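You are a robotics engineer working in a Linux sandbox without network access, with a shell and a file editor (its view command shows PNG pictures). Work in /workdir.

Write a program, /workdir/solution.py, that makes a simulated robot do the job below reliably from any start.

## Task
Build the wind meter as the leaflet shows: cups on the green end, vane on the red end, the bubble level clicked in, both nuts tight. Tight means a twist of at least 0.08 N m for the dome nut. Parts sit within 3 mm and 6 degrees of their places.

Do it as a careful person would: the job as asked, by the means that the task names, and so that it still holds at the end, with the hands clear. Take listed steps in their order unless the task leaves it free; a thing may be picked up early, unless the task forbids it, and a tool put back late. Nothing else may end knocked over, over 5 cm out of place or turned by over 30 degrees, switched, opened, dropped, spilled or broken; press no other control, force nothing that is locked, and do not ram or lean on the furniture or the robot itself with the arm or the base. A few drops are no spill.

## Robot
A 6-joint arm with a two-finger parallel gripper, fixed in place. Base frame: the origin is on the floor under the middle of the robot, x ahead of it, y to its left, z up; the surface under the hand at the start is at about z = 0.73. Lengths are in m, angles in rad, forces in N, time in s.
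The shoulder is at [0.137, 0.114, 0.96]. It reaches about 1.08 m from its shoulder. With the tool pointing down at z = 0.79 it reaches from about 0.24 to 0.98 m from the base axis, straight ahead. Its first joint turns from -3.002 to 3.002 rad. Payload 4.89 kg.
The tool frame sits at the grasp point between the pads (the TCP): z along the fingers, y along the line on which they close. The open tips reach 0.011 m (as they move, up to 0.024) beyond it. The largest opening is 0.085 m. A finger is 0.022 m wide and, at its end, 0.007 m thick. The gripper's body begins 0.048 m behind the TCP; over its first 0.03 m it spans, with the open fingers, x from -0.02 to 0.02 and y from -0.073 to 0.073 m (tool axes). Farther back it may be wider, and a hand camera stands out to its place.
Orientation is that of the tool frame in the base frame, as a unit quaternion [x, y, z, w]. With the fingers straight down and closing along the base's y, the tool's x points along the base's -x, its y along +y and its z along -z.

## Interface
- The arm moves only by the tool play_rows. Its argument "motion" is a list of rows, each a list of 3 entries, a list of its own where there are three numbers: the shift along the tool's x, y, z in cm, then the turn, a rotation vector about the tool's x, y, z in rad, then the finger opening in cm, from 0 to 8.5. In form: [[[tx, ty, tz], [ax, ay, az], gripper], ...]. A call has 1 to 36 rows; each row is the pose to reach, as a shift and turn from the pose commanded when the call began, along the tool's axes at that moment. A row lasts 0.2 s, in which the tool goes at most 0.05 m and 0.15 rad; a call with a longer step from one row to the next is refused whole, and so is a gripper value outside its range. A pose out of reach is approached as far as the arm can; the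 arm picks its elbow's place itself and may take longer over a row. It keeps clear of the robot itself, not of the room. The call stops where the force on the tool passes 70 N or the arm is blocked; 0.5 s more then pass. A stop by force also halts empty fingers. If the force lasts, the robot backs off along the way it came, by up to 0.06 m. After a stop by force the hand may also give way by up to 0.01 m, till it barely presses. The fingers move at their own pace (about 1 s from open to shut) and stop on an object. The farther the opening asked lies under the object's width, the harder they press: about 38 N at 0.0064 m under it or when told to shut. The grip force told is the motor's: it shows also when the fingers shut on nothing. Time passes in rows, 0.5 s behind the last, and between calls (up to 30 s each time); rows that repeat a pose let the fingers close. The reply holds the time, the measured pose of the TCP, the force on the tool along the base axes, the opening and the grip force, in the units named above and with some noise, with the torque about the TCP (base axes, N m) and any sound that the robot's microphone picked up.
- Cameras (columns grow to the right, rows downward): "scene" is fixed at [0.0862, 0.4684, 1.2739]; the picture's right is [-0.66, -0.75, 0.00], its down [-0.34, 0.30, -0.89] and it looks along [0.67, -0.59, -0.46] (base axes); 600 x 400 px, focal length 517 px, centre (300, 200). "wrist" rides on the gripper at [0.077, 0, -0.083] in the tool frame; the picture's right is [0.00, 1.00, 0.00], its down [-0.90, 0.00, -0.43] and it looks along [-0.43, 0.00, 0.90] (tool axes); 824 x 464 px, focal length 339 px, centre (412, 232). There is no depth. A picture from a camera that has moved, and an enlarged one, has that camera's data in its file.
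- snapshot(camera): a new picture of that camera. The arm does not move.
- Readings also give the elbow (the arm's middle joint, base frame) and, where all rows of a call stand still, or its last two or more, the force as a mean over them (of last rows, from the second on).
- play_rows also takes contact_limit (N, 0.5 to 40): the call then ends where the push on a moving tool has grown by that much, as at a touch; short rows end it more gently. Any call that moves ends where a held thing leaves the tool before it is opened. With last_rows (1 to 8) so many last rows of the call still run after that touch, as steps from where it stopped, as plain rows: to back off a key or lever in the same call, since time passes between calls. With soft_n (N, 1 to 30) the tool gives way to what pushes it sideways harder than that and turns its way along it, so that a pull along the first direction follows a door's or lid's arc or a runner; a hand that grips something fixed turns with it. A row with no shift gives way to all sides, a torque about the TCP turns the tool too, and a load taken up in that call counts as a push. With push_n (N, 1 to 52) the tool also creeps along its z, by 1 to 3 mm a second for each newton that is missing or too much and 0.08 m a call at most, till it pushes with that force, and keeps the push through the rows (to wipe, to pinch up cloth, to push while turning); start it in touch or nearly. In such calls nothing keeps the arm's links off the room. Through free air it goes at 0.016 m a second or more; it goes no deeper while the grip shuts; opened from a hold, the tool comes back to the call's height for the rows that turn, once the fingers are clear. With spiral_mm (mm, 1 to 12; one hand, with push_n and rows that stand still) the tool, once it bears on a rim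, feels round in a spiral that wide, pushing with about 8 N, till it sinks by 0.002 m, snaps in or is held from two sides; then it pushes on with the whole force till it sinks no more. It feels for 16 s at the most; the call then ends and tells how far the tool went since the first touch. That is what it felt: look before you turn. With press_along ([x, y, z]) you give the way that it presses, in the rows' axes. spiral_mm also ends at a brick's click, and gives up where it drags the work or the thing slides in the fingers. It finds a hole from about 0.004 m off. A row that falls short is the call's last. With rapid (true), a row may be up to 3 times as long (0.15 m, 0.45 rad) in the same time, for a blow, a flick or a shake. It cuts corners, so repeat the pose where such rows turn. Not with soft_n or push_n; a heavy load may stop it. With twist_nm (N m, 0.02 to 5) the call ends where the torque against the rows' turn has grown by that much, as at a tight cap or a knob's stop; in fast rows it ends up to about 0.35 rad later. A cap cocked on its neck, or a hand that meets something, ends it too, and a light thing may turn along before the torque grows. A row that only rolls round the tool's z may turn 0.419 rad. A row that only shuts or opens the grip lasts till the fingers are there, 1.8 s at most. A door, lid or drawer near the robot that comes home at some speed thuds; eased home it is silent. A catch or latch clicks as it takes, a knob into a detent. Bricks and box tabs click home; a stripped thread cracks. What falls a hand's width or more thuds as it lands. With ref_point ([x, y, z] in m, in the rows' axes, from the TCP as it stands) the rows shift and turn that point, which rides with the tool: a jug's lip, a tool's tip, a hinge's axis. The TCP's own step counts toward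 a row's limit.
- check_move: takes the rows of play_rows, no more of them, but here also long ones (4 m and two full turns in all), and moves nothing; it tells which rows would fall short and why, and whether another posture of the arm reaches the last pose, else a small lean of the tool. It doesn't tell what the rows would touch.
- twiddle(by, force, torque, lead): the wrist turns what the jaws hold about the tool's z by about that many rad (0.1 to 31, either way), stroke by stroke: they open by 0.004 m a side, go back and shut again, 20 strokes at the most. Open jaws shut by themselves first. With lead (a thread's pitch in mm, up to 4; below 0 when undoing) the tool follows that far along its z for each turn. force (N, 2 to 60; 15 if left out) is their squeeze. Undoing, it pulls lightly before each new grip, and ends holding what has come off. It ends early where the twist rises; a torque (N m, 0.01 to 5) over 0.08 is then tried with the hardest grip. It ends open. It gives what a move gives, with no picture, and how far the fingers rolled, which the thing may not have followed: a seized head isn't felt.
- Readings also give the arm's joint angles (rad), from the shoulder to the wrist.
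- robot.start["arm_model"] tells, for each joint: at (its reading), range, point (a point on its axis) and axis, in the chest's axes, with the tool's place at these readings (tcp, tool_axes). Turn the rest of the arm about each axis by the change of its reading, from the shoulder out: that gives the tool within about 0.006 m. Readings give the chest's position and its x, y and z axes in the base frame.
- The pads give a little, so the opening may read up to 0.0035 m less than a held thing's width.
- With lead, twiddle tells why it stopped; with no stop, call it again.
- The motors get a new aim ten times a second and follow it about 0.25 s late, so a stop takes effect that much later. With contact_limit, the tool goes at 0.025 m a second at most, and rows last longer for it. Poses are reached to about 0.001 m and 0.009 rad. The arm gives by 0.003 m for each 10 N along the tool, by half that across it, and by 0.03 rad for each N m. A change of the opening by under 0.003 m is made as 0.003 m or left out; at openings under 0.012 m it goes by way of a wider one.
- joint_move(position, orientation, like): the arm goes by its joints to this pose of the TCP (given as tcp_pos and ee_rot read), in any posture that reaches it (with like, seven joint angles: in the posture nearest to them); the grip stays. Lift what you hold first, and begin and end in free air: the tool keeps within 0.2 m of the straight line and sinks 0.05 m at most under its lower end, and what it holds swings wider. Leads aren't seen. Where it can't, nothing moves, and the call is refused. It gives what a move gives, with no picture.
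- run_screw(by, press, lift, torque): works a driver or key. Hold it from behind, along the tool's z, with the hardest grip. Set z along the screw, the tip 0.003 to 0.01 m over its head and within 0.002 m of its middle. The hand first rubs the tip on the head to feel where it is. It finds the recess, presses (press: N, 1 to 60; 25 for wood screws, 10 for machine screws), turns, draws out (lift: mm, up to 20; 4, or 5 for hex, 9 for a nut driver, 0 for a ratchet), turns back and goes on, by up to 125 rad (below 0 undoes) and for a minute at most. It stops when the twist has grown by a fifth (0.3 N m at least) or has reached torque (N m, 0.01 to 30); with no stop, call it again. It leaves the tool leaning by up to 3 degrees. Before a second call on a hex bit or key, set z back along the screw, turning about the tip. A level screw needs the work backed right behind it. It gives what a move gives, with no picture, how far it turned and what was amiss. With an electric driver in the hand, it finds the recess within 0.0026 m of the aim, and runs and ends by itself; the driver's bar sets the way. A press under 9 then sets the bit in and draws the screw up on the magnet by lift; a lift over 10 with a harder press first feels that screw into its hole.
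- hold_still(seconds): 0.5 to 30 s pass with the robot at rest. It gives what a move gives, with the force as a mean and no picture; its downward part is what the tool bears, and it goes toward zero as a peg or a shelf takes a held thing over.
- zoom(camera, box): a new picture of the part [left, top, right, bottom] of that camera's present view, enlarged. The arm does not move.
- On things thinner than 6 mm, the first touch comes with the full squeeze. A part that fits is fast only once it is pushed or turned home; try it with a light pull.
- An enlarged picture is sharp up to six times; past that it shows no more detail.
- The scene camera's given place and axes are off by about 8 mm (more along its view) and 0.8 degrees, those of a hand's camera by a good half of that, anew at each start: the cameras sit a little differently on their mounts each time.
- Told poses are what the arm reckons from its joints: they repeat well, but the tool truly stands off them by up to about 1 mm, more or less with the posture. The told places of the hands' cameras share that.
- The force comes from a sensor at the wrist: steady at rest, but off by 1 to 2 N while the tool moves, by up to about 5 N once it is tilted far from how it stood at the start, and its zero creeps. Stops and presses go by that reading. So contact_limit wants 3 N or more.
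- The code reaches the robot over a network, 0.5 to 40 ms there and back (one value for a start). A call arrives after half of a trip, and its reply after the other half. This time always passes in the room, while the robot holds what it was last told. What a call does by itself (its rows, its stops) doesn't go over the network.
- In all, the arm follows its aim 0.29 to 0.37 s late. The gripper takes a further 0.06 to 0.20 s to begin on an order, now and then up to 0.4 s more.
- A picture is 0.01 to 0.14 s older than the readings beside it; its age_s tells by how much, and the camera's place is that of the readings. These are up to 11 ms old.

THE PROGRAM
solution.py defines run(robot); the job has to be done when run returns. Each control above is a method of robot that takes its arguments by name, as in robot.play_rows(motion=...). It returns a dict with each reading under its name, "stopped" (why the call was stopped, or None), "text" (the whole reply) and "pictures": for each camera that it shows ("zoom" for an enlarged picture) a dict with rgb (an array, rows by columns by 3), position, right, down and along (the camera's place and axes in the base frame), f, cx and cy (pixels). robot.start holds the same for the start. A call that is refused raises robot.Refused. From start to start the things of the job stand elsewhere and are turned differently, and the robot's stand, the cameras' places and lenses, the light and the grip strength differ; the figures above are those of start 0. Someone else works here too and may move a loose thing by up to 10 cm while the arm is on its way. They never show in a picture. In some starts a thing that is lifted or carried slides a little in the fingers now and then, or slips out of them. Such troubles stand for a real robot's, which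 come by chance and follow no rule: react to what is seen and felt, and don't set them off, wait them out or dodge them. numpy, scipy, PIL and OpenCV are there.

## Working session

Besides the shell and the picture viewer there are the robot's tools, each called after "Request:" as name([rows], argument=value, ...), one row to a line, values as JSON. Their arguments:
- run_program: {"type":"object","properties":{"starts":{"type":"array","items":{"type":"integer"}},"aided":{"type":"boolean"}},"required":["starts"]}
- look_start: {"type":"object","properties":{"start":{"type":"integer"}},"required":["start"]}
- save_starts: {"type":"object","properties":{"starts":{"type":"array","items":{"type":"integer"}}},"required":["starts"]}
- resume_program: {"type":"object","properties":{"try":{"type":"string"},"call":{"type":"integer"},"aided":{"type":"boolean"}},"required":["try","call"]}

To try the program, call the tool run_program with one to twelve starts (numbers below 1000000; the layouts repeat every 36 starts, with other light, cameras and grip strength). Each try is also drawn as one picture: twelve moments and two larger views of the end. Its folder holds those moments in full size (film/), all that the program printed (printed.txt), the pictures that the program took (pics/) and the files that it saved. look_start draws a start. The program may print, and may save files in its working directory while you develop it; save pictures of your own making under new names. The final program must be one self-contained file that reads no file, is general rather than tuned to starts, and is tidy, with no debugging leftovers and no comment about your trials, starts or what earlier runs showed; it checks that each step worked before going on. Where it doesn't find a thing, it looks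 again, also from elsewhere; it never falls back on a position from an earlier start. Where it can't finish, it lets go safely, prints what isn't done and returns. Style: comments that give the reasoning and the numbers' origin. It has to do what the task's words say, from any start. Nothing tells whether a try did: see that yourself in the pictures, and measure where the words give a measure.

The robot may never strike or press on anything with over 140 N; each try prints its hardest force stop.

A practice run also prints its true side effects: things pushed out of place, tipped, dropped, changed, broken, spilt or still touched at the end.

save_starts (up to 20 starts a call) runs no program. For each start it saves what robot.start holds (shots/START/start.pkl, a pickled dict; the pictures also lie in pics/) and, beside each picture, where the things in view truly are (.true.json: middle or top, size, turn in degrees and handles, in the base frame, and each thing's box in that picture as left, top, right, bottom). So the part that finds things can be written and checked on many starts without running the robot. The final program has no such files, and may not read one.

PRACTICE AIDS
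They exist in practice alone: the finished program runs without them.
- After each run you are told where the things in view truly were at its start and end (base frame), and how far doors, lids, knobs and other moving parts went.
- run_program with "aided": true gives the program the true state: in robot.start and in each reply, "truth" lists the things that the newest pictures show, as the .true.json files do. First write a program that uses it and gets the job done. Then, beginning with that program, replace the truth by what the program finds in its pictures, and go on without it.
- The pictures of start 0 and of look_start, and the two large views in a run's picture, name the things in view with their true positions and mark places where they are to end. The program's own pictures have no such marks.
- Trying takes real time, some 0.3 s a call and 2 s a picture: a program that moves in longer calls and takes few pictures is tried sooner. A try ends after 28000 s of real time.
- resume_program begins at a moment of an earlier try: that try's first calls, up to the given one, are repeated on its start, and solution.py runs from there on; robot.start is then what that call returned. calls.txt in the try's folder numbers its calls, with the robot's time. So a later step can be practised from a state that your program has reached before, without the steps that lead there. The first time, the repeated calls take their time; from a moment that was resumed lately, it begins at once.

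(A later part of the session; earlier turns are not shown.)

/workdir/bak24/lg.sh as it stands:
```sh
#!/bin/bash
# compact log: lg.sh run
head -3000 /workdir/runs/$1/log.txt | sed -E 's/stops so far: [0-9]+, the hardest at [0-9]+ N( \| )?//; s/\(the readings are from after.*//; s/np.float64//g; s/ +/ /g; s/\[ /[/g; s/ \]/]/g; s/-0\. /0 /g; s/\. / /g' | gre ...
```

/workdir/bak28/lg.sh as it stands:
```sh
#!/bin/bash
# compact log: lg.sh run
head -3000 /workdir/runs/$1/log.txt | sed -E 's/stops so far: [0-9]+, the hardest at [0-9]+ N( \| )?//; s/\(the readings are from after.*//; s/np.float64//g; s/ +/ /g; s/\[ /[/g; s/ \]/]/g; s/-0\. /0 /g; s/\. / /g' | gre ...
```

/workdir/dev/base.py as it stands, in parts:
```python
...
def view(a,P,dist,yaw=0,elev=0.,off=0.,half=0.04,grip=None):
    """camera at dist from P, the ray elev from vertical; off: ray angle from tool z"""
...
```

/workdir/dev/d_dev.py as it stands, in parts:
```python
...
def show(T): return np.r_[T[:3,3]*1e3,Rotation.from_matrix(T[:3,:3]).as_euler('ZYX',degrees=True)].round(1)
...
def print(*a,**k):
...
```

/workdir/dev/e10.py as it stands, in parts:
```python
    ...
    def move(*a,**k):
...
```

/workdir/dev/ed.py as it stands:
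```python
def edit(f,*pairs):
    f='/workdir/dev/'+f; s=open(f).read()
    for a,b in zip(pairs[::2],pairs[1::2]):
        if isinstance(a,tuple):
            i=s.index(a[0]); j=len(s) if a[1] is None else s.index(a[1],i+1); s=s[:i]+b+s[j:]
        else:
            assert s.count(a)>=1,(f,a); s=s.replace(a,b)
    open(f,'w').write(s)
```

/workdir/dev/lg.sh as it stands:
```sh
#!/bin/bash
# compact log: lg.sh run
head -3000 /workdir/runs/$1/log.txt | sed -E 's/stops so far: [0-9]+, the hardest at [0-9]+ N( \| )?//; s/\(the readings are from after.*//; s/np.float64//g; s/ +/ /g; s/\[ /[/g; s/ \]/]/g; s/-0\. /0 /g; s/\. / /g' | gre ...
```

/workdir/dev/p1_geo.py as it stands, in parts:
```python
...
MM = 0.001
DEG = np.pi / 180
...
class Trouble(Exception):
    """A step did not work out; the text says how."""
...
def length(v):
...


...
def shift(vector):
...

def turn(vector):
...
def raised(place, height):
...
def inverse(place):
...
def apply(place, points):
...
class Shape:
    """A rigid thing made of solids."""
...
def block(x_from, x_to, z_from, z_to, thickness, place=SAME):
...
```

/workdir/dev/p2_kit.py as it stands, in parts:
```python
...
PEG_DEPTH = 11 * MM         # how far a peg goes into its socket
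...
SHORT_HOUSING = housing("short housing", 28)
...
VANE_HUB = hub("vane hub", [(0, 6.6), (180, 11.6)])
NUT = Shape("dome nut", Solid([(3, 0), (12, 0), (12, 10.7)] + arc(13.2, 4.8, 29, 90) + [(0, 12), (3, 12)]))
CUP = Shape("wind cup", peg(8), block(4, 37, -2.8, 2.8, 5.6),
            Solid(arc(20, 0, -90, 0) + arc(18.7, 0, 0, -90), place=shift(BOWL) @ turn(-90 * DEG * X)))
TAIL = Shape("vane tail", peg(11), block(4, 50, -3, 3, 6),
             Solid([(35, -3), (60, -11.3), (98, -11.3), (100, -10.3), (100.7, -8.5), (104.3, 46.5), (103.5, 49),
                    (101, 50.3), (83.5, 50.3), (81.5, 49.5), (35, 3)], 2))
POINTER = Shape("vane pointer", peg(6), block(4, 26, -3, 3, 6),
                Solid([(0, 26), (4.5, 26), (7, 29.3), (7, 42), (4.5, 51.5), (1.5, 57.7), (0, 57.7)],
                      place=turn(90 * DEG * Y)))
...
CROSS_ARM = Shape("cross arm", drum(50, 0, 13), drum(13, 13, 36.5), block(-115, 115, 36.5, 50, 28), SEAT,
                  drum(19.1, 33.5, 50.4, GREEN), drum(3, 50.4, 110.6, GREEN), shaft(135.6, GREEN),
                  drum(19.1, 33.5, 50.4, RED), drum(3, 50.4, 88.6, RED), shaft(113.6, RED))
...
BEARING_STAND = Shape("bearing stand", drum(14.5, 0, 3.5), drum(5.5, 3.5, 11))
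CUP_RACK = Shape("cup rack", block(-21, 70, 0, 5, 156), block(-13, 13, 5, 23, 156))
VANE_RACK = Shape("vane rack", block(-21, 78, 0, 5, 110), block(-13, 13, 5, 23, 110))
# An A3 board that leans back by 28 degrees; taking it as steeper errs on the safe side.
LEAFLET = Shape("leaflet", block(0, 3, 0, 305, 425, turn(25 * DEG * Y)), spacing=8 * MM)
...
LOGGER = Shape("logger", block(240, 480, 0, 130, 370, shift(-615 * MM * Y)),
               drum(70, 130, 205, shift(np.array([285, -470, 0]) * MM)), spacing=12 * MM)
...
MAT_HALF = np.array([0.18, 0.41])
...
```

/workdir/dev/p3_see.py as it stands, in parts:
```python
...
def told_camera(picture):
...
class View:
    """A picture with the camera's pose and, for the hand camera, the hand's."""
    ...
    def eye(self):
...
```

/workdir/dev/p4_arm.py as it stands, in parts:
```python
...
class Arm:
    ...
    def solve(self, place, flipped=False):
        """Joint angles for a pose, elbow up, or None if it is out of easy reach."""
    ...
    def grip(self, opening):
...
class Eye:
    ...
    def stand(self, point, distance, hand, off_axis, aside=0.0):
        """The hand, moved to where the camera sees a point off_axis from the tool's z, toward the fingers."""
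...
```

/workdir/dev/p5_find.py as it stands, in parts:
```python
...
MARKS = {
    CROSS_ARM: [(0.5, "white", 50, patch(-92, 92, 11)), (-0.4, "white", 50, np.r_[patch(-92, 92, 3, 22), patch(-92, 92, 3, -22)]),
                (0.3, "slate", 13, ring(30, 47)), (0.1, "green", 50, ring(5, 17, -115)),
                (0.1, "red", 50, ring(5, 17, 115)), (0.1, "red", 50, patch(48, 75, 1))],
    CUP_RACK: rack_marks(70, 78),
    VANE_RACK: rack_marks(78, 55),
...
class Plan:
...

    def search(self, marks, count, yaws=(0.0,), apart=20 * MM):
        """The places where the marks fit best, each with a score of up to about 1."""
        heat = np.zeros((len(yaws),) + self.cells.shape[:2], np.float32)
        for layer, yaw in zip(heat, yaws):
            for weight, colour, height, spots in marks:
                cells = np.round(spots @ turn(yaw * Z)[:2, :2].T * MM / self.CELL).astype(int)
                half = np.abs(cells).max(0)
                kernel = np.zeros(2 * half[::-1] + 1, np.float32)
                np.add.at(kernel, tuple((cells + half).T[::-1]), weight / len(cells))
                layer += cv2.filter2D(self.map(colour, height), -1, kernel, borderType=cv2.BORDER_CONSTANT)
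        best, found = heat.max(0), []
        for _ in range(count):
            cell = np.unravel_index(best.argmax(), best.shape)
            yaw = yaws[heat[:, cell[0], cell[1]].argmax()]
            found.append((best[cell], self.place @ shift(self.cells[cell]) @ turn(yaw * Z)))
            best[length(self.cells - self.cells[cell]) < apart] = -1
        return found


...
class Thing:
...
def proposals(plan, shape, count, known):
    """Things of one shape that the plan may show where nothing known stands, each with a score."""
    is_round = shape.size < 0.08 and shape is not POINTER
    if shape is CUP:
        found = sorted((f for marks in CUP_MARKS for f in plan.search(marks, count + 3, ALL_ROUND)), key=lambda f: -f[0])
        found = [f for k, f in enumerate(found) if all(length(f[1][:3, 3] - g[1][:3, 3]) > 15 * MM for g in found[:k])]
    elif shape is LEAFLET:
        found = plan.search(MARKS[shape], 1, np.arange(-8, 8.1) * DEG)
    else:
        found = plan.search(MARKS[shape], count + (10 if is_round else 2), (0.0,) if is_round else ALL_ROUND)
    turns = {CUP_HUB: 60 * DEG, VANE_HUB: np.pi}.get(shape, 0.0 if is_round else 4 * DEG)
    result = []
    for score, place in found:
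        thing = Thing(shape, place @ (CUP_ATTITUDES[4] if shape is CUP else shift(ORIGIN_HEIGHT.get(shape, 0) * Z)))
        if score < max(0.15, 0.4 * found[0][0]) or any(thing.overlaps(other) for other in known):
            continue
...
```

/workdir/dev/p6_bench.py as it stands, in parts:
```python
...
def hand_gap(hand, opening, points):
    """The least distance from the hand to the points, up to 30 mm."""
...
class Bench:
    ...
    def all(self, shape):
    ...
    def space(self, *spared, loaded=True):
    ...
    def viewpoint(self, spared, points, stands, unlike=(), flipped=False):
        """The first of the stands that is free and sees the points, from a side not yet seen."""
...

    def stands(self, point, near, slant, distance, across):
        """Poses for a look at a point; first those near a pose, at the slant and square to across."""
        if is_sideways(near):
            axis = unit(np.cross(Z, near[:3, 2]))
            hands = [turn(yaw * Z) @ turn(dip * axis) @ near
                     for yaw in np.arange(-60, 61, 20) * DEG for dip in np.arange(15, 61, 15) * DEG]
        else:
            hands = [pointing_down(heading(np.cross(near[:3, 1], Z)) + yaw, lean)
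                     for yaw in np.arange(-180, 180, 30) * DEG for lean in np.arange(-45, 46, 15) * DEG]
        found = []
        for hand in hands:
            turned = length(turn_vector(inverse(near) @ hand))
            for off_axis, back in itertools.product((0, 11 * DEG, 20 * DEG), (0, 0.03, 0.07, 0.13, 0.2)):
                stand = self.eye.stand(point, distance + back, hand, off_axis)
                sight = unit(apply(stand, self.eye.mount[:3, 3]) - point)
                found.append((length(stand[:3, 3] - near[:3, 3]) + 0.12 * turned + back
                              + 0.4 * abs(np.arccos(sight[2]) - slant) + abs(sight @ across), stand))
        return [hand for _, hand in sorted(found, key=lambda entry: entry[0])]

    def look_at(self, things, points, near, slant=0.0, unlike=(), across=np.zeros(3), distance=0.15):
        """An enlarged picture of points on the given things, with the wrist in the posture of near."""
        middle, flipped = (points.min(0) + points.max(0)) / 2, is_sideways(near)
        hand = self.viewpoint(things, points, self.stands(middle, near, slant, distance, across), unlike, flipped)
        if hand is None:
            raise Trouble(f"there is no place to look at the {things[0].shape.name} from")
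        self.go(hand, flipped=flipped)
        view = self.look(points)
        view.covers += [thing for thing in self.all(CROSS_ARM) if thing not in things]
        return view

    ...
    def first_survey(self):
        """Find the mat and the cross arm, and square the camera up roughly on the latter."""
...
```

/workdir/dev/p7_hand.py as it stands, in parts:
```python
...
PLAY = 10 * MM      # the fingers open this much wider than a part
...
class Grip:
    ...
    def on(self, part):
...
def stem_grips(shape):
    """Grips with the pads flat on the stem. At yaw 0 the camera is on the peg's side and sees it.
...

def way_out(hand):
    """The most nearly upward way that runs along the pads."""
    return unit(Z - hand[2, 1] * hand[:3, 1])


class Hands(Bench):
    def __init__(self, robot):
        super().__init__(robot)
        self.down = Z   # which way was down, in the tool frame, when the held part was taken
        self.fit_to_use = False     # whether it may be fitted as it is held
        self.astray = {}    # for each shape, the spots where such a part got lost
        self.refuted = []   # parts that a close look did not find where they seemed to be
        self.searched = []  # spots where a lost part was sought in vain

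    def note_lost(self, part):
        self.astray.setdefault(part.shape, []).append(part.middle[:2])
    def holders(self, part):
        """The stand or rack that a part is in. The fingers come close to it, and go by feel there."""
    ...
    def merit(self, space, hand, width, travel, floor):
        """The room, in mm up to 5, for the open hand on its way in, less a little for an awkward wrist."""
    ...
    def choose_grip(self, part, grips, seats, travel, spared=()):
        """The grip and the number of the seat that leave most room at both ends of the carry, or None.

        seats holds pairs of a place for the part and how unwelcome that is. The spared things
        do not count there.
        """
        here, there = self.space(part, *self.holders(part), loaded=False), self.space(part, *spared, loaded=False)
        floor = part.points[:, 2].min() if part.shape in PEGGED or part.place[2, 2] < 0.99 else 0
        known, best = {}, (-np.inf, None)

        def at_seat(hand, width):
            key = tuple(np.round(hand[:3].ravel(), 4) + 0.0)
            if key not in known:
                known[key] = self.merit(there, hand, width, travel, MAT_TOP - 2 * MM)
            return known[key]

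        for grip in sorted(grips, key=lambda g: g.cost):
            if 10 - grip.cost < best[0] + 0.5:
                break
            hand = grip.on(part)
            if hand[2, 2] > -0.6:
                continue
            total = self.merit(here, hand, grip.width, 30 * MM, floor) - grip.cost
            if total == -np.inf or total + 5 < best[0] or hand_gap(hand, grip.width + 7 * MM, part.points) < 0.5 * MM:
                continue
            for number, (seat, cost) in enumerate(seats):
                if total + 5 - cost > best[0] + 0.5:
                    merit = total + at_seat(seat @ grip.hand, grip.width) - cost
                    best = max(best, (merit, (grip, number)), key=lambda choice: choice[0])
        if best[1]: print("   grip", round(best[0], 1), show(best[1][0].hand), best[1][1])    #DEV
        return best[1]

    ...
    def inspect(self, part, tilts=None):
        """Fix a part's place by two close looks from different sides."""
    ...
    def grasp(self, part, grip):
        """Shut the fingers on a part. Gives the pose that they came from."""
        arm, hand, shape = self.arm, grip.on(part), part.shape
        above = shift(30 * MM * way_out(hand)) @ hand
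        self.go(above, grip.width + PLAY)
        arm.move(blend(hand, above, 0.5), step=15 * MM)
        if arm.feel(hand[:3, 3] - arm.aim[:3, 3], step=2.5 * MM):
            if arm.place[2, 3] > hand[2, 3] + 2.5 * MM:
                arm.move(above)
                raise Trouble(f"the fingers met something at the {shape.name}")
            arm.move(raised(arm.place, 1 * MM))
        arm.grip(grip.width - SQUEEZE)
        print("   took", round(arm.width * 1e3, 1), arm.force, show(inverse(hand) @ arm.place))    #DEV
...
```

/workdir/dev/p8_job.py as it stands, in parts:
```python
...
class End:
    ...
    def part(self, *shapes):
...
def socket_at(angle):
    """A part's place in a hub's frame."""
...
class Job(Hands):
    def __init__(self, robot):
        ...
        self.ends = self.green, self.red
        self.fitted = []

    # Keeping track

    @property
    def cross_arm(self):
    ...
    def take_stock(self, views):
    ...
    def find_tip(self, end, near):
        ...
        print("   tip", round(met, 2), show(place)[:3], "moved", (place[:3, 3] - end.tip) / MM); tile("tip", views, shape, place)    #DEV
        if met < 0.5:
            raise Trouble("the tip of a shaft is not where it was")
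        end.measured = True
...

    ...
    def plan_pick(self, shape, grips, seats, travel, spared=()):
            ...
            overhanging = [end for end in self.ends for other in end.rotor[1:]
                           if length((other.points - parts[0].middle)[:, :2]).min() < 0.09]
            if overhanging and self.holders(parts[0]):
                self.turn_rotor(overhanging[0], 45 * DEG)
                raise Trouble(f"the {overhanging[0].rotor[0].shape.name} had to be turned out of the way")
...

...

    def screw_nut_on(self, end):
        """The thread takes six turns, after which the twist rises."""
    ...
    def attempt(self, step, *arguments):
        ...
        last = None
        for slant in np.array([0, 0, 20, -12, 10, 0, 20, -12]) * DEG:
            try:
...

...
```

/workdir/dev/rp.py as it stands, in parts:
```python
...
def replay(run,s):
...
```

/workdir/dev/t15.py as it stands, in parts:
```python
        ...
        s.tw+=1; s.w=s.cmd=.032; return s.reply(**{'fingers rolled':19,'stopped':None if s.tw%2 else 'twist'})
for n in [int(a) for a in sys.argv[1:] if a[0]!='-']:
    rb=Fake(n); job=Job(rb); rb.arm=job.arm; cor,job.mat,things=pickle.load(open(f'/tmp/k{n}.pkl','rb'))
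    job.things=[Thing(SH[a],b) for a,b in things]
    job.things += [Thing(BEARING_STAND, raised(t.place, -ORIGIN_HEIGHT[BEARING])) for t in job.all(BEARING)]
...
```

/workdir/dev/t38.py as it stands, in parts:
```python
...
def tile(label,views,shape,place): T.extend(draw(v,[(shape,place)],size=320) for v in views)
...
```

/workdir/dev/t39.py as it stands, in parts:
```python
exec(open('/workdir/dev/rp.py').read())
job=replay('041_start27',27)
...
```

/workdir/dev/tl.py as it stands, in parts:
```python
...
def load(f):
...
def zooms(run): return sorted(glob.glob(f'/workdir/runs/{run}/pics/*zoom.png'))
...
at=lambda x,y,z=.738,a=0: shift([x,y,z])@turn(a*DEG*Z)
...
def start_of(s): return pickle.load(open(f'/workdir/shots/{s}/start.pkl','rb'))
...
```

```bash
cd /workdir/dev; cat > /tmp/e3.py <<'EOF'
exec(open('/workdir/dev/ed.py').read())
edit('p2_kit.py', '''VANE_RACK = Shape("vane rack", block(-21, 78, 0, 5, 110), block(-13, 13, 5, 23, 110))
''', '''VANE_RACK = Shape("vane rack", block(-21, 78, 0, 5, 110), block(-13, 13, 5, 23, 110),      # with posts under nose and fin
                  block(33, 41, 5, 19.5, 22, shift(37.5 * MM * Y)), block(70, 78, 5, 15, 22, shift(-37.5 * MM * Y)))
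''')
edit('p5_find.py',
'''    def search(self, marks, count, yaws=(0.0,), apart=20 * MM):''', '''    def search(self, marks, count, yaws=(0.0,), apart=20 * MM, beyond=-np.inf):''',
'''        best, found = heat.max(0), []''', '''        best, found = np.where(self.cells[..., 0] > beyond, heat.max(0), -1), []''',
'''    elif shape is LEAFLET:
        found = plan.search(MARKS[shape], 1, np.arange(-8, 8.1) * DEG)''', '''    elif shape is LEAFLET:      # it stands behind the mat, on which the white beam looks much like its edge
        found = plan.search(MARKS[shape], 1, np.arange(-8, 8.1) * DEG, beyond=MAT_HALF[0])''')
edit('p6_bench.py',
'''    def stands(self, point, near, slant, distance, across):''', '''    def stands(self, point, near, slant, distance, across, aside):''',
'''stand = self.eye.stand(point, distance + back, hand, off_axis)
                sight''', '''stand = self.eye.stand(point, distance + back, hand, off_axis, aside)
                sight''',
'''        hand = self.viewpoint(things, points, self.stands(middle, near, slant, distance, across), unlike, flipped)
''', '''        # A held part may stand right before the camera, which then has to look past it.
        stands = (hand for aside in (0, 20, -20) for hand in self.stands(middle, near, slant, distance, across, aside * DEG))
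        hand = self.viewpoint(things, points, stands, unlike, flipped)
''')
edit('p7_hand.py',
'''        self.searched = []  # spots where a lost part was sought in vain
''', '''        self.searched = []  # spots where a lost part was sought in vain
        self.fumbles = []   # hands at which a part could not be taken
''',
'''        here, there = self.space(part, *self.holders(part), loaded=False), self.space(part, *spared, loaded=False)
''', '''        here, there = self.space(part, *self.holders(part), loaded=False), self.space(part, *spared, loaded=False)
        holder = np.concatenate([thing.points for thing in self.holders(part)] + [np.zeros((0, 3))])
''',
'''            if hand[2, 2] > -0.6:
                continue
            total = self.merit(here, hand, grip.width, 30 * MM, floor) - grip.cost
            if total == -np.inf or total + 5 < best[0] or hand_gap(hand, grip.width + 7 * MM, part.points) < 0.5 * MM:
                continue
''', '''            fumbles = sum(alike(hand, other) for other in self.fumbles)
            if hand[2, 2] > -0.6 or fumbles > 1:
                continue
            total = self.merit(here, hand, grip.width, 30 * MM, floor) - grip.cost - 3 * fumbles
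            if (total == -np.inf or total + 5 < best[0] or hand_gap(hand, grip.width + 7 * MM, part.points) < 0.5 * MM
                    or hand_gap(raised(hand, 0.5 * MM), grip.width + PLAY, holder) == 0):
                continue
''',
'''                arm.move(above)
                raise Trouble(f"the fingers met''', '''                arm.move(above)
                self.fumbles.append(hand)
                raise Trouble(f"the fingers met''',
'''            arm.move(above)
            raise Trouble(f"the fingers missed''', '''            arm.move(above)
            self.fumbles.append(hand)
            raise Trouble(f"the fingers missed''',
'''def way_out(hand):''', '''def alike(hand, other):
    """Whether two hands have their fingers in much the same places."""
    between = inverse(hand) @ other
    return length(between[:3, 3]) < 6 * MM and min(abs(between[1, 1]), between[2, 2]) > np.cos(13 * DEG)


def way_out(hand):''')
edit('p8_job.py',
'''        if met < 0.5:
            raise Trouble("the tip of a shaft''', '''        if met < (0.5 if end.measured else 0.38):   # two views may disagree by half a millimetre
            raise Trouble("the tip of a shaft''',
'''for slant in np.array([0, 0, 20, -12, 10, 0, 20, -12]) * DEG:''', '''for slant in np.r_[0, np.tile([0, 20, -12, 10], 3)] * DEG:''')
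EOF
python /tmp/e3.py; python t36.py 2>&1 | cut -c1-200 | tail -7; for d in ../runs/*; do echo -n "$(basename $d):$(ls $d/pics 2>/dev/null | grep -c zoom.png) "; done
```

```text
   seen vane pointer 0.57 [ 980.5  -340.18  764.76  -90.04    0.02   -0.12] moved [ 0.32 -0.28  0.27 -0.16  0.02 -0.12]
   grip 5.3 [ 31.79  -5.65  21.07 177.39   9.66 164.78] 0
(0.014, array([ 974.88, -371.97,  785.83,   87.37,    9.65,  164.9 ]), np.float64(17.85504397982013))
   seen vane pointer 0.57 [ 980.49 -340.03  765.06  -89.99    0.15   -0.02] moved [-0.15 -0.02  0.3   0.04  0.13  0.1 ]
   grip 5.3 [ 31.79  -5.65  21.07 177.39   9.66 164.78] 0
(0.014, array([ 974.86, -371.87,  786.05,   87.4 ,    9.51,  164.81]), np.float64(17.86303018566687))
pointer in rack [ 0.91 37.44 27.02 -0.34  0.15 -0.02]
002_start0:5 003_start0:1 004_start0:9 005_start0:20 006_start0:15 007_start1:15 007_start12:9 007_start16:12 007_start3:9 007_start4:15 007_start5:9 007_start6:15 007_start7:15 007_start8:12 007_start9:9 008_start0:24 009_start0:7 010_start0:12 010_start16:54 011_start0:22 011_start16:31 012_start0:104 012_start8:120 013_start0:25 013_start8:25 014_start0:2 015_start0:13 016_start0:58 016_start17:64 017_start0:87 017_start17:192 017_start8:111 018_start0:16 019_start0:37 020_start8:44 021_start8:9 022_start0:203 022_start3:167 022_start6:108 022_start8:188 023_start8:109 024_start8:39 025_start8:102 026_start6:135 026_start8:85 027_start6:176 027_start8:171 028_start6:295 028_start8:175 029_start1:154 029_start16:151 029_start4:112 029_start7:122 030_start10:155 030_start4:141 030_start7:165 030_start9:241 031_start14:240 031_start2:284 031_start7:167 031_start9:138 032_start18:234 032_start19:142 032_start20:151 032_start21:171 034_start18:12 035_start18:10 036_start18:4 037_start18:4 038_start22:160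 038_start23:149 038_start24:140 038_start25:229 040_start23:218 040_start25:242 041_start26:198 041_start27:184 
```

```bash
cd /workdir/dev; cat > t41.py <<'EOF'
exec(open('/workdir/dev/rp.py').read())
job=replay('041_start26',26)
p=job.all(POINTER)[0]; job.things=[t for t in job.things if t.shape in (POINTER,VANE_RACK,CUP_RACK,LEAFLET,CROSS_ARM,LOGGER)]
job.cross_arm.place=at(.9085,-.104,a=90.3)
hub=shift([.908,.011,.8205])@turn(-32*DEG*Z); job.things+=[Thing(VANE_HUB,hub),Thing(SHORT_HOUSING,at(.908,.011,.7898))]
rack=job.all(VANE_RACK)[0]
others=apply(inverse(socket_at(0))@socket_at(np.pi),TAIL.skin)
grips=[g for g in stem_grips(POINTER) if hand_gap(g.hand,g.width+PLAY,others)>3*MM]
seats=[(hub@socket_at(t),(3+abs(t))*bool(t)) for t in np.arange(-180,180,15)*DEG]
for ns in ((631,633),(654,657),(675,677),(696,698),(737,739)):
    it=iter(ns); job.look_at=lambda *a,**k: job.view(next(it))
    job.inspect(p)
    for hold in (0,1):
        sv=rack.shape.skin
        if not hold: rack.shape.skin=sv[sv[:,2]<6*MM]
        g=job.choose_grip(p,grips,seats,2*PEG_DEPTH); rack.shape.skin=sv
        if g: h=g[0].on(p); print(hold,'gap to rack',[round(hand_gap(shift(k*MM*way_out(h))@h,g[0].width+PLAY,rack.points)*1e3,1) for k in (0,1,2,3,5)],'elbow',np.degrees(job.arm.solve(h)[2]).round(1))
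        else: print(hold,'none')
EOF
python t41.py | cut -c1-200
```

```text
   stock 23 [('dome nut', np.float64(0.42)), ('bubble le', np.float64(0.42))]
   calibration [-2.44  3.26  2.63 -0.09 -0.11  0.25] 0.08
   stock 23 [('dome nut', np.float64(0.44)), ('bubble le', np.float64(0.43))]
   seen vane pointer 0.57 [ 980.49 -340.03  765.05  -90.      0.14   -0.02] moved [ 0.17 -0.29  0.56 -0.13  0.14 -0.02]
   grip 5.3 [ 31.79  -5.65  21.07 177.39   9.66 164.78] 12
0 gap to rack [np.float64(1.9), np.float64(2.9), np.float64(3.9), np.float64(4.9), np.float64(6.9)] elbow 14.7
   grip 5.3 [ 31.79  -5.65  21.07 177.39   9.66 164.78] 12
1 gap to rack [np.float64(1.9), np.float64(2.9), np.float64(3.9), np.float64(4.9), np.float64(6.9)] elbow 14.7
   seen vane pointer 0.55 [ 981.72 -340.28  764.24  -85.79   -0.29   -0.23] moved [ 0.25  1.22 -0.81  4.21 -0.43 -0.22]
   grip 4.6 [ 27.7   -5.84  21.8  174.62  19.29 164.08] 12
0 gap to rack [np.float64(1.2), np.float64(2.1), np.float64(3.0), np.float64(4.0), np.float64(5.8)] elbow 23.8
   grip 4.6 [ 27.7   -5.84  21.8  174.62  19.29 164.08] 12
1 gap to rack [np.float64(1.2), np.float64(2.1), np.float64(3.0), np.float64(4.0), np.float64(5.8)] elbow 23.8
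   seen vane pointer 0.55 [ 980.66 -340.19  765.05  -85.25    0.15   -0.24] moved [-0.16 -1.05  0.8   0.55  0.44 -0.01]
   grip 4.6 [ 27.7   -5.84  21.8  174.62  19.29 164.08] 12
0 gap to rack [np.float64(1.9), np.float64(2.8), np.float64(3.8), np.float64(4.7), np.float64(6.6)] elbow 24.2
   grip 4.6 [ 27.7   -5.84  21.8  174.62  19.29 164.08] 12
1 gap to rack [np.float64(1.9), np.float64(2.8), np.float64(3.8), np.float64(4.7), np.float64(6.6)] elbow 24.2
   seen vane pointer 0.55 [ 981.09 -339.94  764.56  -85.64   -0.52   -0.14] moved [-0.21  0.45 -0.48 -0.4  -0.68  0.11]
   grip 5.4 [ 31.79  -5.65  21.07 177.39   9.66 164.78] 12
0 gap to rack [np.float64(0.9), np.float64(1.9), np.float64(2.9), np.float64(3.9), np.float64(5.8)] elbow 13.3
   grip 5.4 [ 31.79  -5.65  21.07 177.39   9.66 164.78] 12
1 gap to rack [np.float64(0.9), np.float64(1.9), np.float64(2.9), np.float64(3.9), np.float64(5.8)] elbow 13.3
   seen vane pointer 0.55 [ 980.84 -340.12  765.07  -85.36    0.08   -0.22] moved [ 0.16 -0.26  0.51  0.28  0.61 -0.08]
   grip 4.6 [ 27.7   -5.84  21.8  174.62  19.29 164.08] 12
0 gap to rack [np.float64(1.9), np.float64(2.9), np.float64(3.8), np.float64(4.8), np.float64(6.6)] elbow 24.2
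   grip 4.6 [ 27.7   -5.84  21.8  174.62  19.29 164.08] 12
1 gap to rack [np.float64(1.9), np.float64(2.9), np.float64(3.8), np.float64(4.8), np.float64(6.6)] elbow 24.2
```

```bash
cd /workdir/dev; sed -i "s/^rack=job.all(VANE_RACK)\[0\]/gh=at(.909,-.219,.8425,-164); job.things+=[Thing(CUP,gh@socket_at(a*DEG)) for a in (0,120,240)]+[Thing(CUP_HUB,gh)]\nrack=job.all(VANE_RACK)[0]/" t41.py; sed -i "s/'elbow',/'cups',round(job.space(p,rack).gap(h,.024)*1e3,1),'elbow',/" t41.py; python t41.py | sed 's/np.float64//g' | cut -c1-200 | tail -n +4
```

```text
   seen vane pointer 0.57 [ 980.49 -340.03  765.05  -90.      0.14   -0.02] moved [ 0.17 -0.29  0.56 -0.13  0.14 -0.02]
   grip 2.6 [  40.21  -10.91   18.89 -174.96   -8.65  149.62] 12
0 gap to rack [(0.0), (0.0), (0.6), (1.5), (3.5)] cups 13.8 elbow 28.6
   grip 0.5 [  31.79   -5.65   21.07   -2.61   -9.66 -164.78] 12
1 gap to rack [(1.9), (2.9), (3.9), (4.9), (6.9)] cups 16.1 elbow 14.7
   seen vane pointer 0.55 [ 981.72 -340.28  764.24  -85.79   -0.29   -0.23] moved [ 0.25  1.22 -0.81  4.21 -0.43 -0.22]
   grip 3.2 [  36.    -10.13   17.55 -180.      0.    150.  ] 12
0 gap to rack [(0.0), (0.0), (0.0), (0.0), (0.0)] cups 4.2 elbow 34.1
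1 none
   seen vane pointer 0.55 [ 980.66 -340.19  765.05  -85.25    0.15   -0.24] moved [-0.16 -1.05  0.8   0.55  0.44 -0.01]
   grip 3.0 [  36.    -10.13   17.55 -180.      0.    150.  ] 12
0 gap to rack [(0.0), (0.0), (0.0), (0.0), (0.7)] cups 6.0 elbow 33.8
1 none
   seen vane pointer 0.55 [ 981.09 -339.94  764.56  -85.64   -0.52   -0.14] moved [-0.21  0.45 -0.48 -0.4  -0.68  0.11]
   grip 3.3 [  36.    -10.13   17.55 -180.      0.    150.  ] 12
0 gap to rack [(0.0), (0.0), (0.0), (0.0), (0.6)] cups 4.7 elbow 34.6
   grip 0.4 [  31.79   -5.65   21.07   -2.61   -9.66 -164.78] 12
1 gap to rack [(0.9), (1.9), (2.9), (3.9), (5.8)] cups 16.2 elbow 13.3
   seen vane pointer 0.55 [ 980.84 -340.12  765.07  -85.36    0.08   -0.22] moved [ 0.16 -0.26  0.51  0.28  0.61 -0.08]
   grip 3.0 [  36.    -10.13   17.55 -180.      0.    150.  ] 12
0 gap to rack [(0.0), (0.0), (0.0), (0.0), (0.7)] cups 5.6 elbow 33.9
1 none
```

```bash
cd /workdir/dev; cat > /tmp/e4.py <<'EOF'
exec(open('/workdir/dev/ed.py').read())
edit('p8_job.py',
'''        self.fitted = []

''', '''        self.fitted = []
        self.overhung = []  # a shape for each time that a rotor was turned away from such a part

''',
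'''.min() < 0.09]
            if overhanging and self.holders(parts[0]):
''', '''.min() < 0.11]
            if overhanging and self.holders(parts[0]) and self.overhung.count(shape) < 3:
                self.overhung.append(shape)
''')
EOF
python /tmp/e4.py
cat > t37.py <<'EOF'
exec(open('/workdir/dev/rp.py').read())
import builtins
for run in sys.argv[1:]:
    s=int(run.split('start')[1])
    class Rb:
        start=start_of(s)
    job=Job(Rb()); it=iter(sorted(zooms(run),key=lambda f:int(os.path.basename(f).split('_')[0])))
    def zoom(box=None):
        d=load(next(it)); hand=told_camera(d)@inverse(job.eye.mount); job.arm.place=hand; job.arm.aim=hand.copy(); return View(d,job.eye.correction,hand,.085)
    job.eye.zoom=zoom; job.go=lambda *a,**k: None
    job.take_stock(job.first_survey()); builtins.print(run,len(job.loose),show(inverse(job.mat)@job.all(LEAFLET)[0].place)[[0,1,3]],[round(t.score,2) for t in job.things[:4]])
    pickle.dump((job.eye.correction,job.mat,[(t.shape.name,t.place) for t in job.things if t.shape not in (BEARING_STAND,LOGGER)]),open(f'/tmp/k{s}.pkl','wb'))
EOF
ls ../shots | tr '\n' ' '; timeout 300 python t15.py 26 | cut -c1-200 & python t37.py 041_start27 022_start0 031_start2 030_start10 031_start14 032_start18 2>&1 | grep -v stock | sed 's/np.float64//g' | cut -c1-200; wait
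```

```text
0 1 10 11 12 13 14 15 16 17 18 2 22 23 24 25 26 27 3 4 5 6 7 8 9 == 26 [0, 0, 91]
   bring 0.02 [  0. -12.]
   turned 59.99999999999999 0.042 [0 0 0] []
   turned 24.549437837919942 0.042 [0 0 0] []
   turned -60.00000000000001 0.042 [0 0 0] []
== calls 648 pics 158 t 840 cpu 41
041_start27 15 [218.  78.   3.] [(0.8), (0.62), (0.59), (0.56)]
022_start0 16 [230. -20.   5.] [(0.93), (0.77), (0.58), (0.54)]
031_start2 16 [226.   8.   1.] [(0.76), (0.71), (0.67), (0.58)]
030_start10 16 [214.  22.  -2.] [(1.0), (0.78), (0.62), (0.52)]
031_start14 15 [212.  -2.   1.] [(0.87), (0.8), (0.58), (0.51)]
032_start18 16 [212. -26.   2.] [(0.85), (0.76), (0.76), (0.54)]
```

Request:
save_starts(starts=[19,20,21])

```text
shots/19: start.pkl, pics/000_scene.true.json, pics/000_wrist.true.json
shots/20: start.pkl, pics/000_scene.true.json, pics/000_wrist.true.json
shots/21: start.pkl, pics/000_scene.true.json, pics/000_wrist.true.json
```

```bash
cd /workdir/dev; sed -i 's/job.things=\[Thing(SH\[a\],b) for a,b in things\]/job.things=[Thing(SH[a],b) for a,b in things]+[Thing(LOGGER,job.mat)]\n    for sh in set(PARTS):\n        while len(job.all(sh))<PARTS.count(sh):\n            t=Thing(sh,SAME); job.things.append(t); t.place=shift(job.free_spots(t)[0])@(lying(sh,90*DEG) if sh in PEGGED else SAME); print("== added",sh.name)/' t15.py
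python t37.py 032_start19 032_start20 032_start21 017_start17 2>&1 | grep -v stock | sed 's/np.float64//g' | cut -c1-200 &
(timeout 560 python t15.py 27 0 1 2 3 4 5 6 7 8 9 > /tmp/o1.txt 2>&1) & sleep 100; timeout 460 python t15.py 10 12 14 16 18 22 23 24 25 > /tmp/o2.txt 2>&1; wait; cat /tmp/o1.txt /tmp/o2.txt | grep -v turned | cut -c1-150
```

```text
032_start19 15 [226. -32.  -3.] [(0.9), (0.77), (0.73), (0.61)]
032_start20 16 [214. -24.   1.] [(0.99), (0.8), (0.66), (0.59)]
032_start21 16 [224.  54.  -3.] [(0.82), (0.79), (0.56), (0.47)]
017_start17 16 [228.  72.  -3.] [(0.95), (0.75), (0.6), (0.48)]
/workdir/dev/p7_hand.py:410: UserWarning: Gimbal lock detected. Setting third angle to zero since it is not possible to uniquely determine all angles.
  choice = self.choose_grip(part, grips, places, 10 * MM)
```

```bash
cd /workdir/dev; (timeout 200 python -u t15.py 27 0 1 > /tmp/o1.txt 2>&1) & timeout 200 python -u t15.py 10 12 14 > /tmp/o2.txt 2>&1; wait; cat /tmp/o1.txt /tmp/o2.txt | grep -v turned | cut -c1-150
```

```text
== added bubble level
== 27 [56, 84, 71]
   lay nearer wind cup [870.21 144.28 747.02 -67.79  -5.2   55.98] [ 674.03 -119.14  742.78  156.65  -12.66   90.  ] [882.32 128.34 766.31 -67.79  -5.
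== calls 653 pics 156 t 847 cpu 51
== 0 [0, 0, 92]
== calls 616 pics 150 t 760 cpu 45
== 1 [152, 87, 88]
   lay nearer wind cup [853.35 248.35 744.58 156.25  -8.61 151.53] [725.64 -15.11 742.78 167.09 -12.66  90.  ] [ 836.04  267.26  769.08  162.47    3.9
!! slow plug the third cup in 20
== calls 656 pics 156 t 852 cpu 64
== 10 [0, 95, 59]
   lay nearer vane hub [ 938.76 -360.87  737.99  110.76    0.     -0.  ] [725.86  -1.04 738.   168.3    0.     0.  ] [ 937.7  -359.41  764.8   125.76 
   lay nearer wind cup [951.55 229.1  744.78  89.06  -6.76  95.43] [778.72 -11.98 742.78 168.3  -12.66  90.  ] [945.75 291.2  767.61 133.59  36.39 178
   lay nearer dome nut [818.43 140.77 737.98   0.08   0.    -0.  ] [ 725.86   -1.04  738.   -146.7     0.      0.  ] [ 823.81  150.13  765.9  -119.92 
Trouble: there is no free way for the arm
   lay nearer dome nut [818.43 140.77 737.98   0.08   0.    -0.  ] [ 725.86   -1.04  738.   -146.7     0.      0.  ] [ 823.81  150.13  765.9  -119.92 
Trouble: there is no free way for the arm
   lay nearer dome nut [818.43 140.77 737.98   0.08   0.    -0.  ] [ 725.86   -1.04  738.   -146.7     0.      0.  ] [ 823.81  150.13  765.9  -119.92 
Trouble: there is no free way for the arm
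   lay nearer dome nut [818.43 140.77 737.98   0.08   0.    -0.  ] [ 725.86   -1.04  738.   -146.7     0.      0.  ] [ 823.81  150.13  765.9  -119.92 
Trouble: there is no free way for the arm
   lay nearer dome nut [818.43 140.77 737.98   0.08   0.    -0.  ] [ 725.86   -1.04  738.   -146.7     0.      0.  ] [ 823.81  150.13  765.9  -119.92 
Trouble: there is no free way for the arm
   lay nearer dome nut [818.43 140.77 737.98   0.08   0.    -0.  ] [ 725.86   -1.04  738.   -146.7     0.      0.  ] [ 823.81  150.13  765.9  -119.92 
Trouble: there is no free way for the arm
   lay nearer dome nut [818.43 140.77 737.98   0.08   0.    -0.  ] [ 725.86   -1.04  738.   -146.7     0.      0.  ] [ 823.81  150.13  765.9  -119.92 
Trouble: there is no free way for the arm
   lay nearer dome nut [818.43 140.77 737.98   0.08   0.    -0.  ] [ 725.86   -1.04  738.   -146.7     0.      0.  ] [ 823.81  150.13  765.9  -119.92 
Trouble: there is no free way for the arm
   lay nearer dome nut [818.43 140.77 737.98   0.08   0.    -0.  ] [ 725.86   -1.04  738.   -146.7     0.      0.  ] [ 823.81  150.13  765.9  -119.92 
Trouble: there is no free way for the arm
   lay nearer dome nut [818.43 140.77 737.98   0.08   0.    -0.  ] [ 725.86   -1.04  738.   -146.7     0.      0.  ] [ 823.81  150.13  765.9  -119.92 
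Trouble: there is no free way for the arm
   lay nearer dome nut [818.43 140.77 737.98   0.08   0.    -0.  ] [ 725.86   -1.04  738.   -146.7     0.      0.  ] [ 823.81  150.13  765.9  -119.92 
Trouble: there is no free way for the arm
   lay nearer dome nut [818.43 140.77 737.98   0.08   0.    -0.  ] [ 725.86   -1.04  738.   -146.7     0.      0.  ] [ 823.81  150.13  765.9  -119.92 
Trouble: there is no free way for the arm
   lay nearer dome nut [818.43 140.77 737.98   0.08   0.    -0.  ] [ 725.86   -1.04  738.   -146.7     0.      0.  ] [ 823.81  150.13  765.9  -119.92 
Trouble: there is no free way for the arm
!! screw the red end's nut tight Traceback (most recent call last):
  File "/workdir/dev/t15.py", line 68, in <module>
    t1=time.time(); job.attempt(*st[1:]); print('#',st[0],rb.n,round(rb.t),round(time.time()-t1,1))
                    ~~~~~~~~~~~^^^^^^^^^
  File "/workdir/dev/p8_job.py", line 736, in attempt
    raise Trouble(last)
Trouble: there is no free way for the arm

== calls 853 pics 251 t 1177 cpu 197
== 12 [0, 0, 148]
   bring 0.02 [  0. -12.]
```

```bash
cd /workdir/dev; cat > t42.py <<'EOF'
src=open('/workdir/dev/t15.py').read(); i=src.index('for n in [int(a)')
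exec(src[:i])
old=Job.attempt
def attempt(s,step,*a):
    if step.__name__=='screw_nut_on':
        builtins.print('tips',s.green.tip,s.red.tip,[show(t.place)[:4] for t in s.things if t.shape in (NUT,CUP,TAIL)],flush=True)
        try: return step(*a)
        except Trouble: builtins.print(traceback.format_exc()[-900:],show(s.arm.aim),s.held); sys.exit()
    return old(s,step,*a)
Job.attempt=attempt
exec(src[i:])
EOF
timeout 250 python -u t42.py 10 2>&1 | cut -c1-330 &
timeout 250 python -u t15.py 12 14 16 2>&1 | grep -v turned | cut -c1-150; wait; ./lg.sh 030_start10 170 | grep -E "^##|Trouble|lay|seen dome|grip" | tail -22
```

```text
== 10 [0, 95, 59]
   lay nearer vane hub [ 938.76 -360.87  737.99  110.76    0.     -0.  ] [725.86  -1.04 738.   168.3    0.     0.  ] [ 937.7  -359.41  764.8   125.76   10.    180.  ]
   lay nearer wind cup [951.55 229.1  744.78  89.06  -6.76  95.43] [778.72 -11.98 742.78 168.3  -12.66  90.  ] [945.75 291.2  767.61 133.59  36.39 178.81]
   turned -90.0 0.042 [0 0 0] []
   turned 33.139537515289526 0.042 [0 0 0] []
tips [0.8703 0.0901 0.8736] [ 0.8704 -0.1399  0.8516] [array([818.43, 140.77, 737.98,   0.08]), array([ 797.88, -359.84,  737.96,    0.08]), array([870.27,  76.72, 861.5 , -89.97]), array([881.87,  96.83, 861.5 ,  30.03]), array([858.66,  96.82, 861.5 , 150.03]), array([ 870.36, -126.48,  839.5 ,   90.03])]
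tips [0.8703 0.0901 0.8736] [ 0.8704 -0.1399  0.8516] [array([818.43, 140.77, 737.98,   0.08]), array([870.27,  76.72, 861.5 , -89.97]), array([881.87,  96.83, 861.5 ,  30.03]), array([858.66,  96.82, 861.5 , 150.03]), array([ 870.36, -126.48,  839.5 ,   90.03]), array([870.26,  90.12, 864.6 ,   0.  ])]
   lay nearer dome nut [818.43 140.77 737.98   0.08   0.    -0.  ] [ 725.86   -1.04  738.   -146.7     0.      0.  ] [ 823.81  150.13  765.9  -119.92  -40.   -180.  ]
^^^^^^^^^^^^^^^^^^^^^^^^^^^^^^^^^^^
  File "/workdir/dev/p8_job.py", line 259, in plan_pick
    if not any(self.lay_nearer(part) for part in parts):
           ~~~^^^^^^^^^^^^^^^^^^^^^^^^^^^^^^^^^^^^^^^^^
  File "/workdir/dev/p8_job.py", line 259, in <genexpr>
    if not any(self.lay_nearer(part) for part in parts):
               ~~~~~~~~~~~~~~~^^^^^^
  File "/workdir/dev/p7_hand.py", line 413, in lay_nearer
    self.take(part, choice[0])
    ~~~~~~~~~^^^^^^^^^^^^^^^^^
  File "/workdir/dev/p7_hand.py", line 289, in take
    self.arm.move(self.grasp(part, grip), step=10 * MM)
                  ~~~~~~~~~~^^^^^^^^^^^^
  File "/workdir/dev/p7_hand.py", line 295, in grasp
    self.go(above, grip.width + PLAY)
    ~~~~~~~^^^^^^^^^^^^^^^^^^^^^^^^^^
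  File "/workdir/dev/p6_bench.py", line 134, in go
    raise Trouble("there is no free way for the arm")
Trouble: there is no free way for the arm
 [ 668.46  119.59 1045.    178.64    0.    180.  ] None
== 12 [0, 0, 148]
   bring 0.02 [  0. -12.]
   lay nearer wind cup [1046.69  270.88  742.52   93.26   -5.03  148.49] [723.35 -48.85 743.64  78.88 -12.84 140.  ] [1037.01  267.74  771.85 -179.82 
   lay nearer wind cup [723.35 -48.85 735.64  78.88 -12.84 140.  ] [789.02  -6.55 742.78 168.88 -12.66  90.  ] [ 740.57    8.04  765.27  138.63   -2.3
!! slow plug the third cup in 21
   lay nearer dome nut [826.71 171.4  737.99   0.02   0.    -0.  ] [ 736.05    3.86  738.   -101.12    0.      0.  ] [ 829.77  174.47  766.76 -134.98 
== calls 694 pics 172 t 930 cpu 65
== added dome nut
== 14 [0, 0, 86]
   lay nearer wind cup [933.11 270.04 740.42 -69.37  -9.78  85.83] [ 728.87 -121.47  742.78  158.34  -12.66   90.  ] [ 952.37  217.7   769.33  -94.66 
== calls 631 pics 154 t 789 cpu 45
== added dome nut
== added dome nut
== 16 [0, 78, 97]
   lay nearer wind cup [867.04 186.1  745.26 121.97   9.88  78.32] [647.66 155.13 742.78  97.23 -12.66  90.  ] [ 835.02  241.58  752.5  -110.39  -27.7
== calls 641 pics 154 t 823 cpu 47
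## 15 plug the pointer in call 626 t 1100.8 wall 1917
 grip 5.9 [13 0 21.9 180 0 180.] 12
 [644 play_rows] stopped in row 20: CONTACT
## 16 turn the cups as drawn call 650 t 1140.4 wall 1963
## 17 turn the vane as drawn call 665 t 1167.4 wall 2000
## 18 screw the green end's nut tight call 680 t 1198.5 wall 2040
 seen dome nut 0.74 [817.3 140.6 737.9 0.1 0 -0.] moved [0.9 0.1 -0.1 0 0 -0.]
 seen dome nut 0.89 [796.6 -359.4 737.9 0.1 0 0.] moved [0.4 0.4 0 0 0 0.]
 grip 9.5 [0 0 26.5 135 0 180.] 13
 gripped 0.81 [-0.5 -0.5 -0.1 0 0 0.]
 [700 play_rows] stopped in row 9: CONTACT
## 19 screw the red end's nut tight call 710 t 1410.4 wall 2484
 seen dome nut 0.78 [817.4 140.7 737.7 0.1 0 -0.] moved [0 0.1 -0.2 0 0 0.]
 grip 4.8 [-2.8 10.4 27.9 105 40 -180.] 5
 lay nearer dome nut [817.4 140.7 737.7 0.1 0 -0.] [725.9 -1 738 33.3 0 0.] [814.5 151.1 765.7 105.1 40 180.]
 gripped 0.56 [0.7 -1 0 0 0 -0.]
 [724 play_rows] stopped in row 12: CONTACT
 seen dome nut 0.89 [725.5 -0.9 738.1 33.2 -0.1 -0.1] moved [-0.3 0.9 0.4 0 0 0.]
 grip 9.5 [0 0 26.5 135 0 180.] 10
 gripped 0.75 [0.2 0.1 -0.1 0 0 0.]
 [742 play_rows] stopped in row 7: CONTACT
## done call 752 t 1647.2
```

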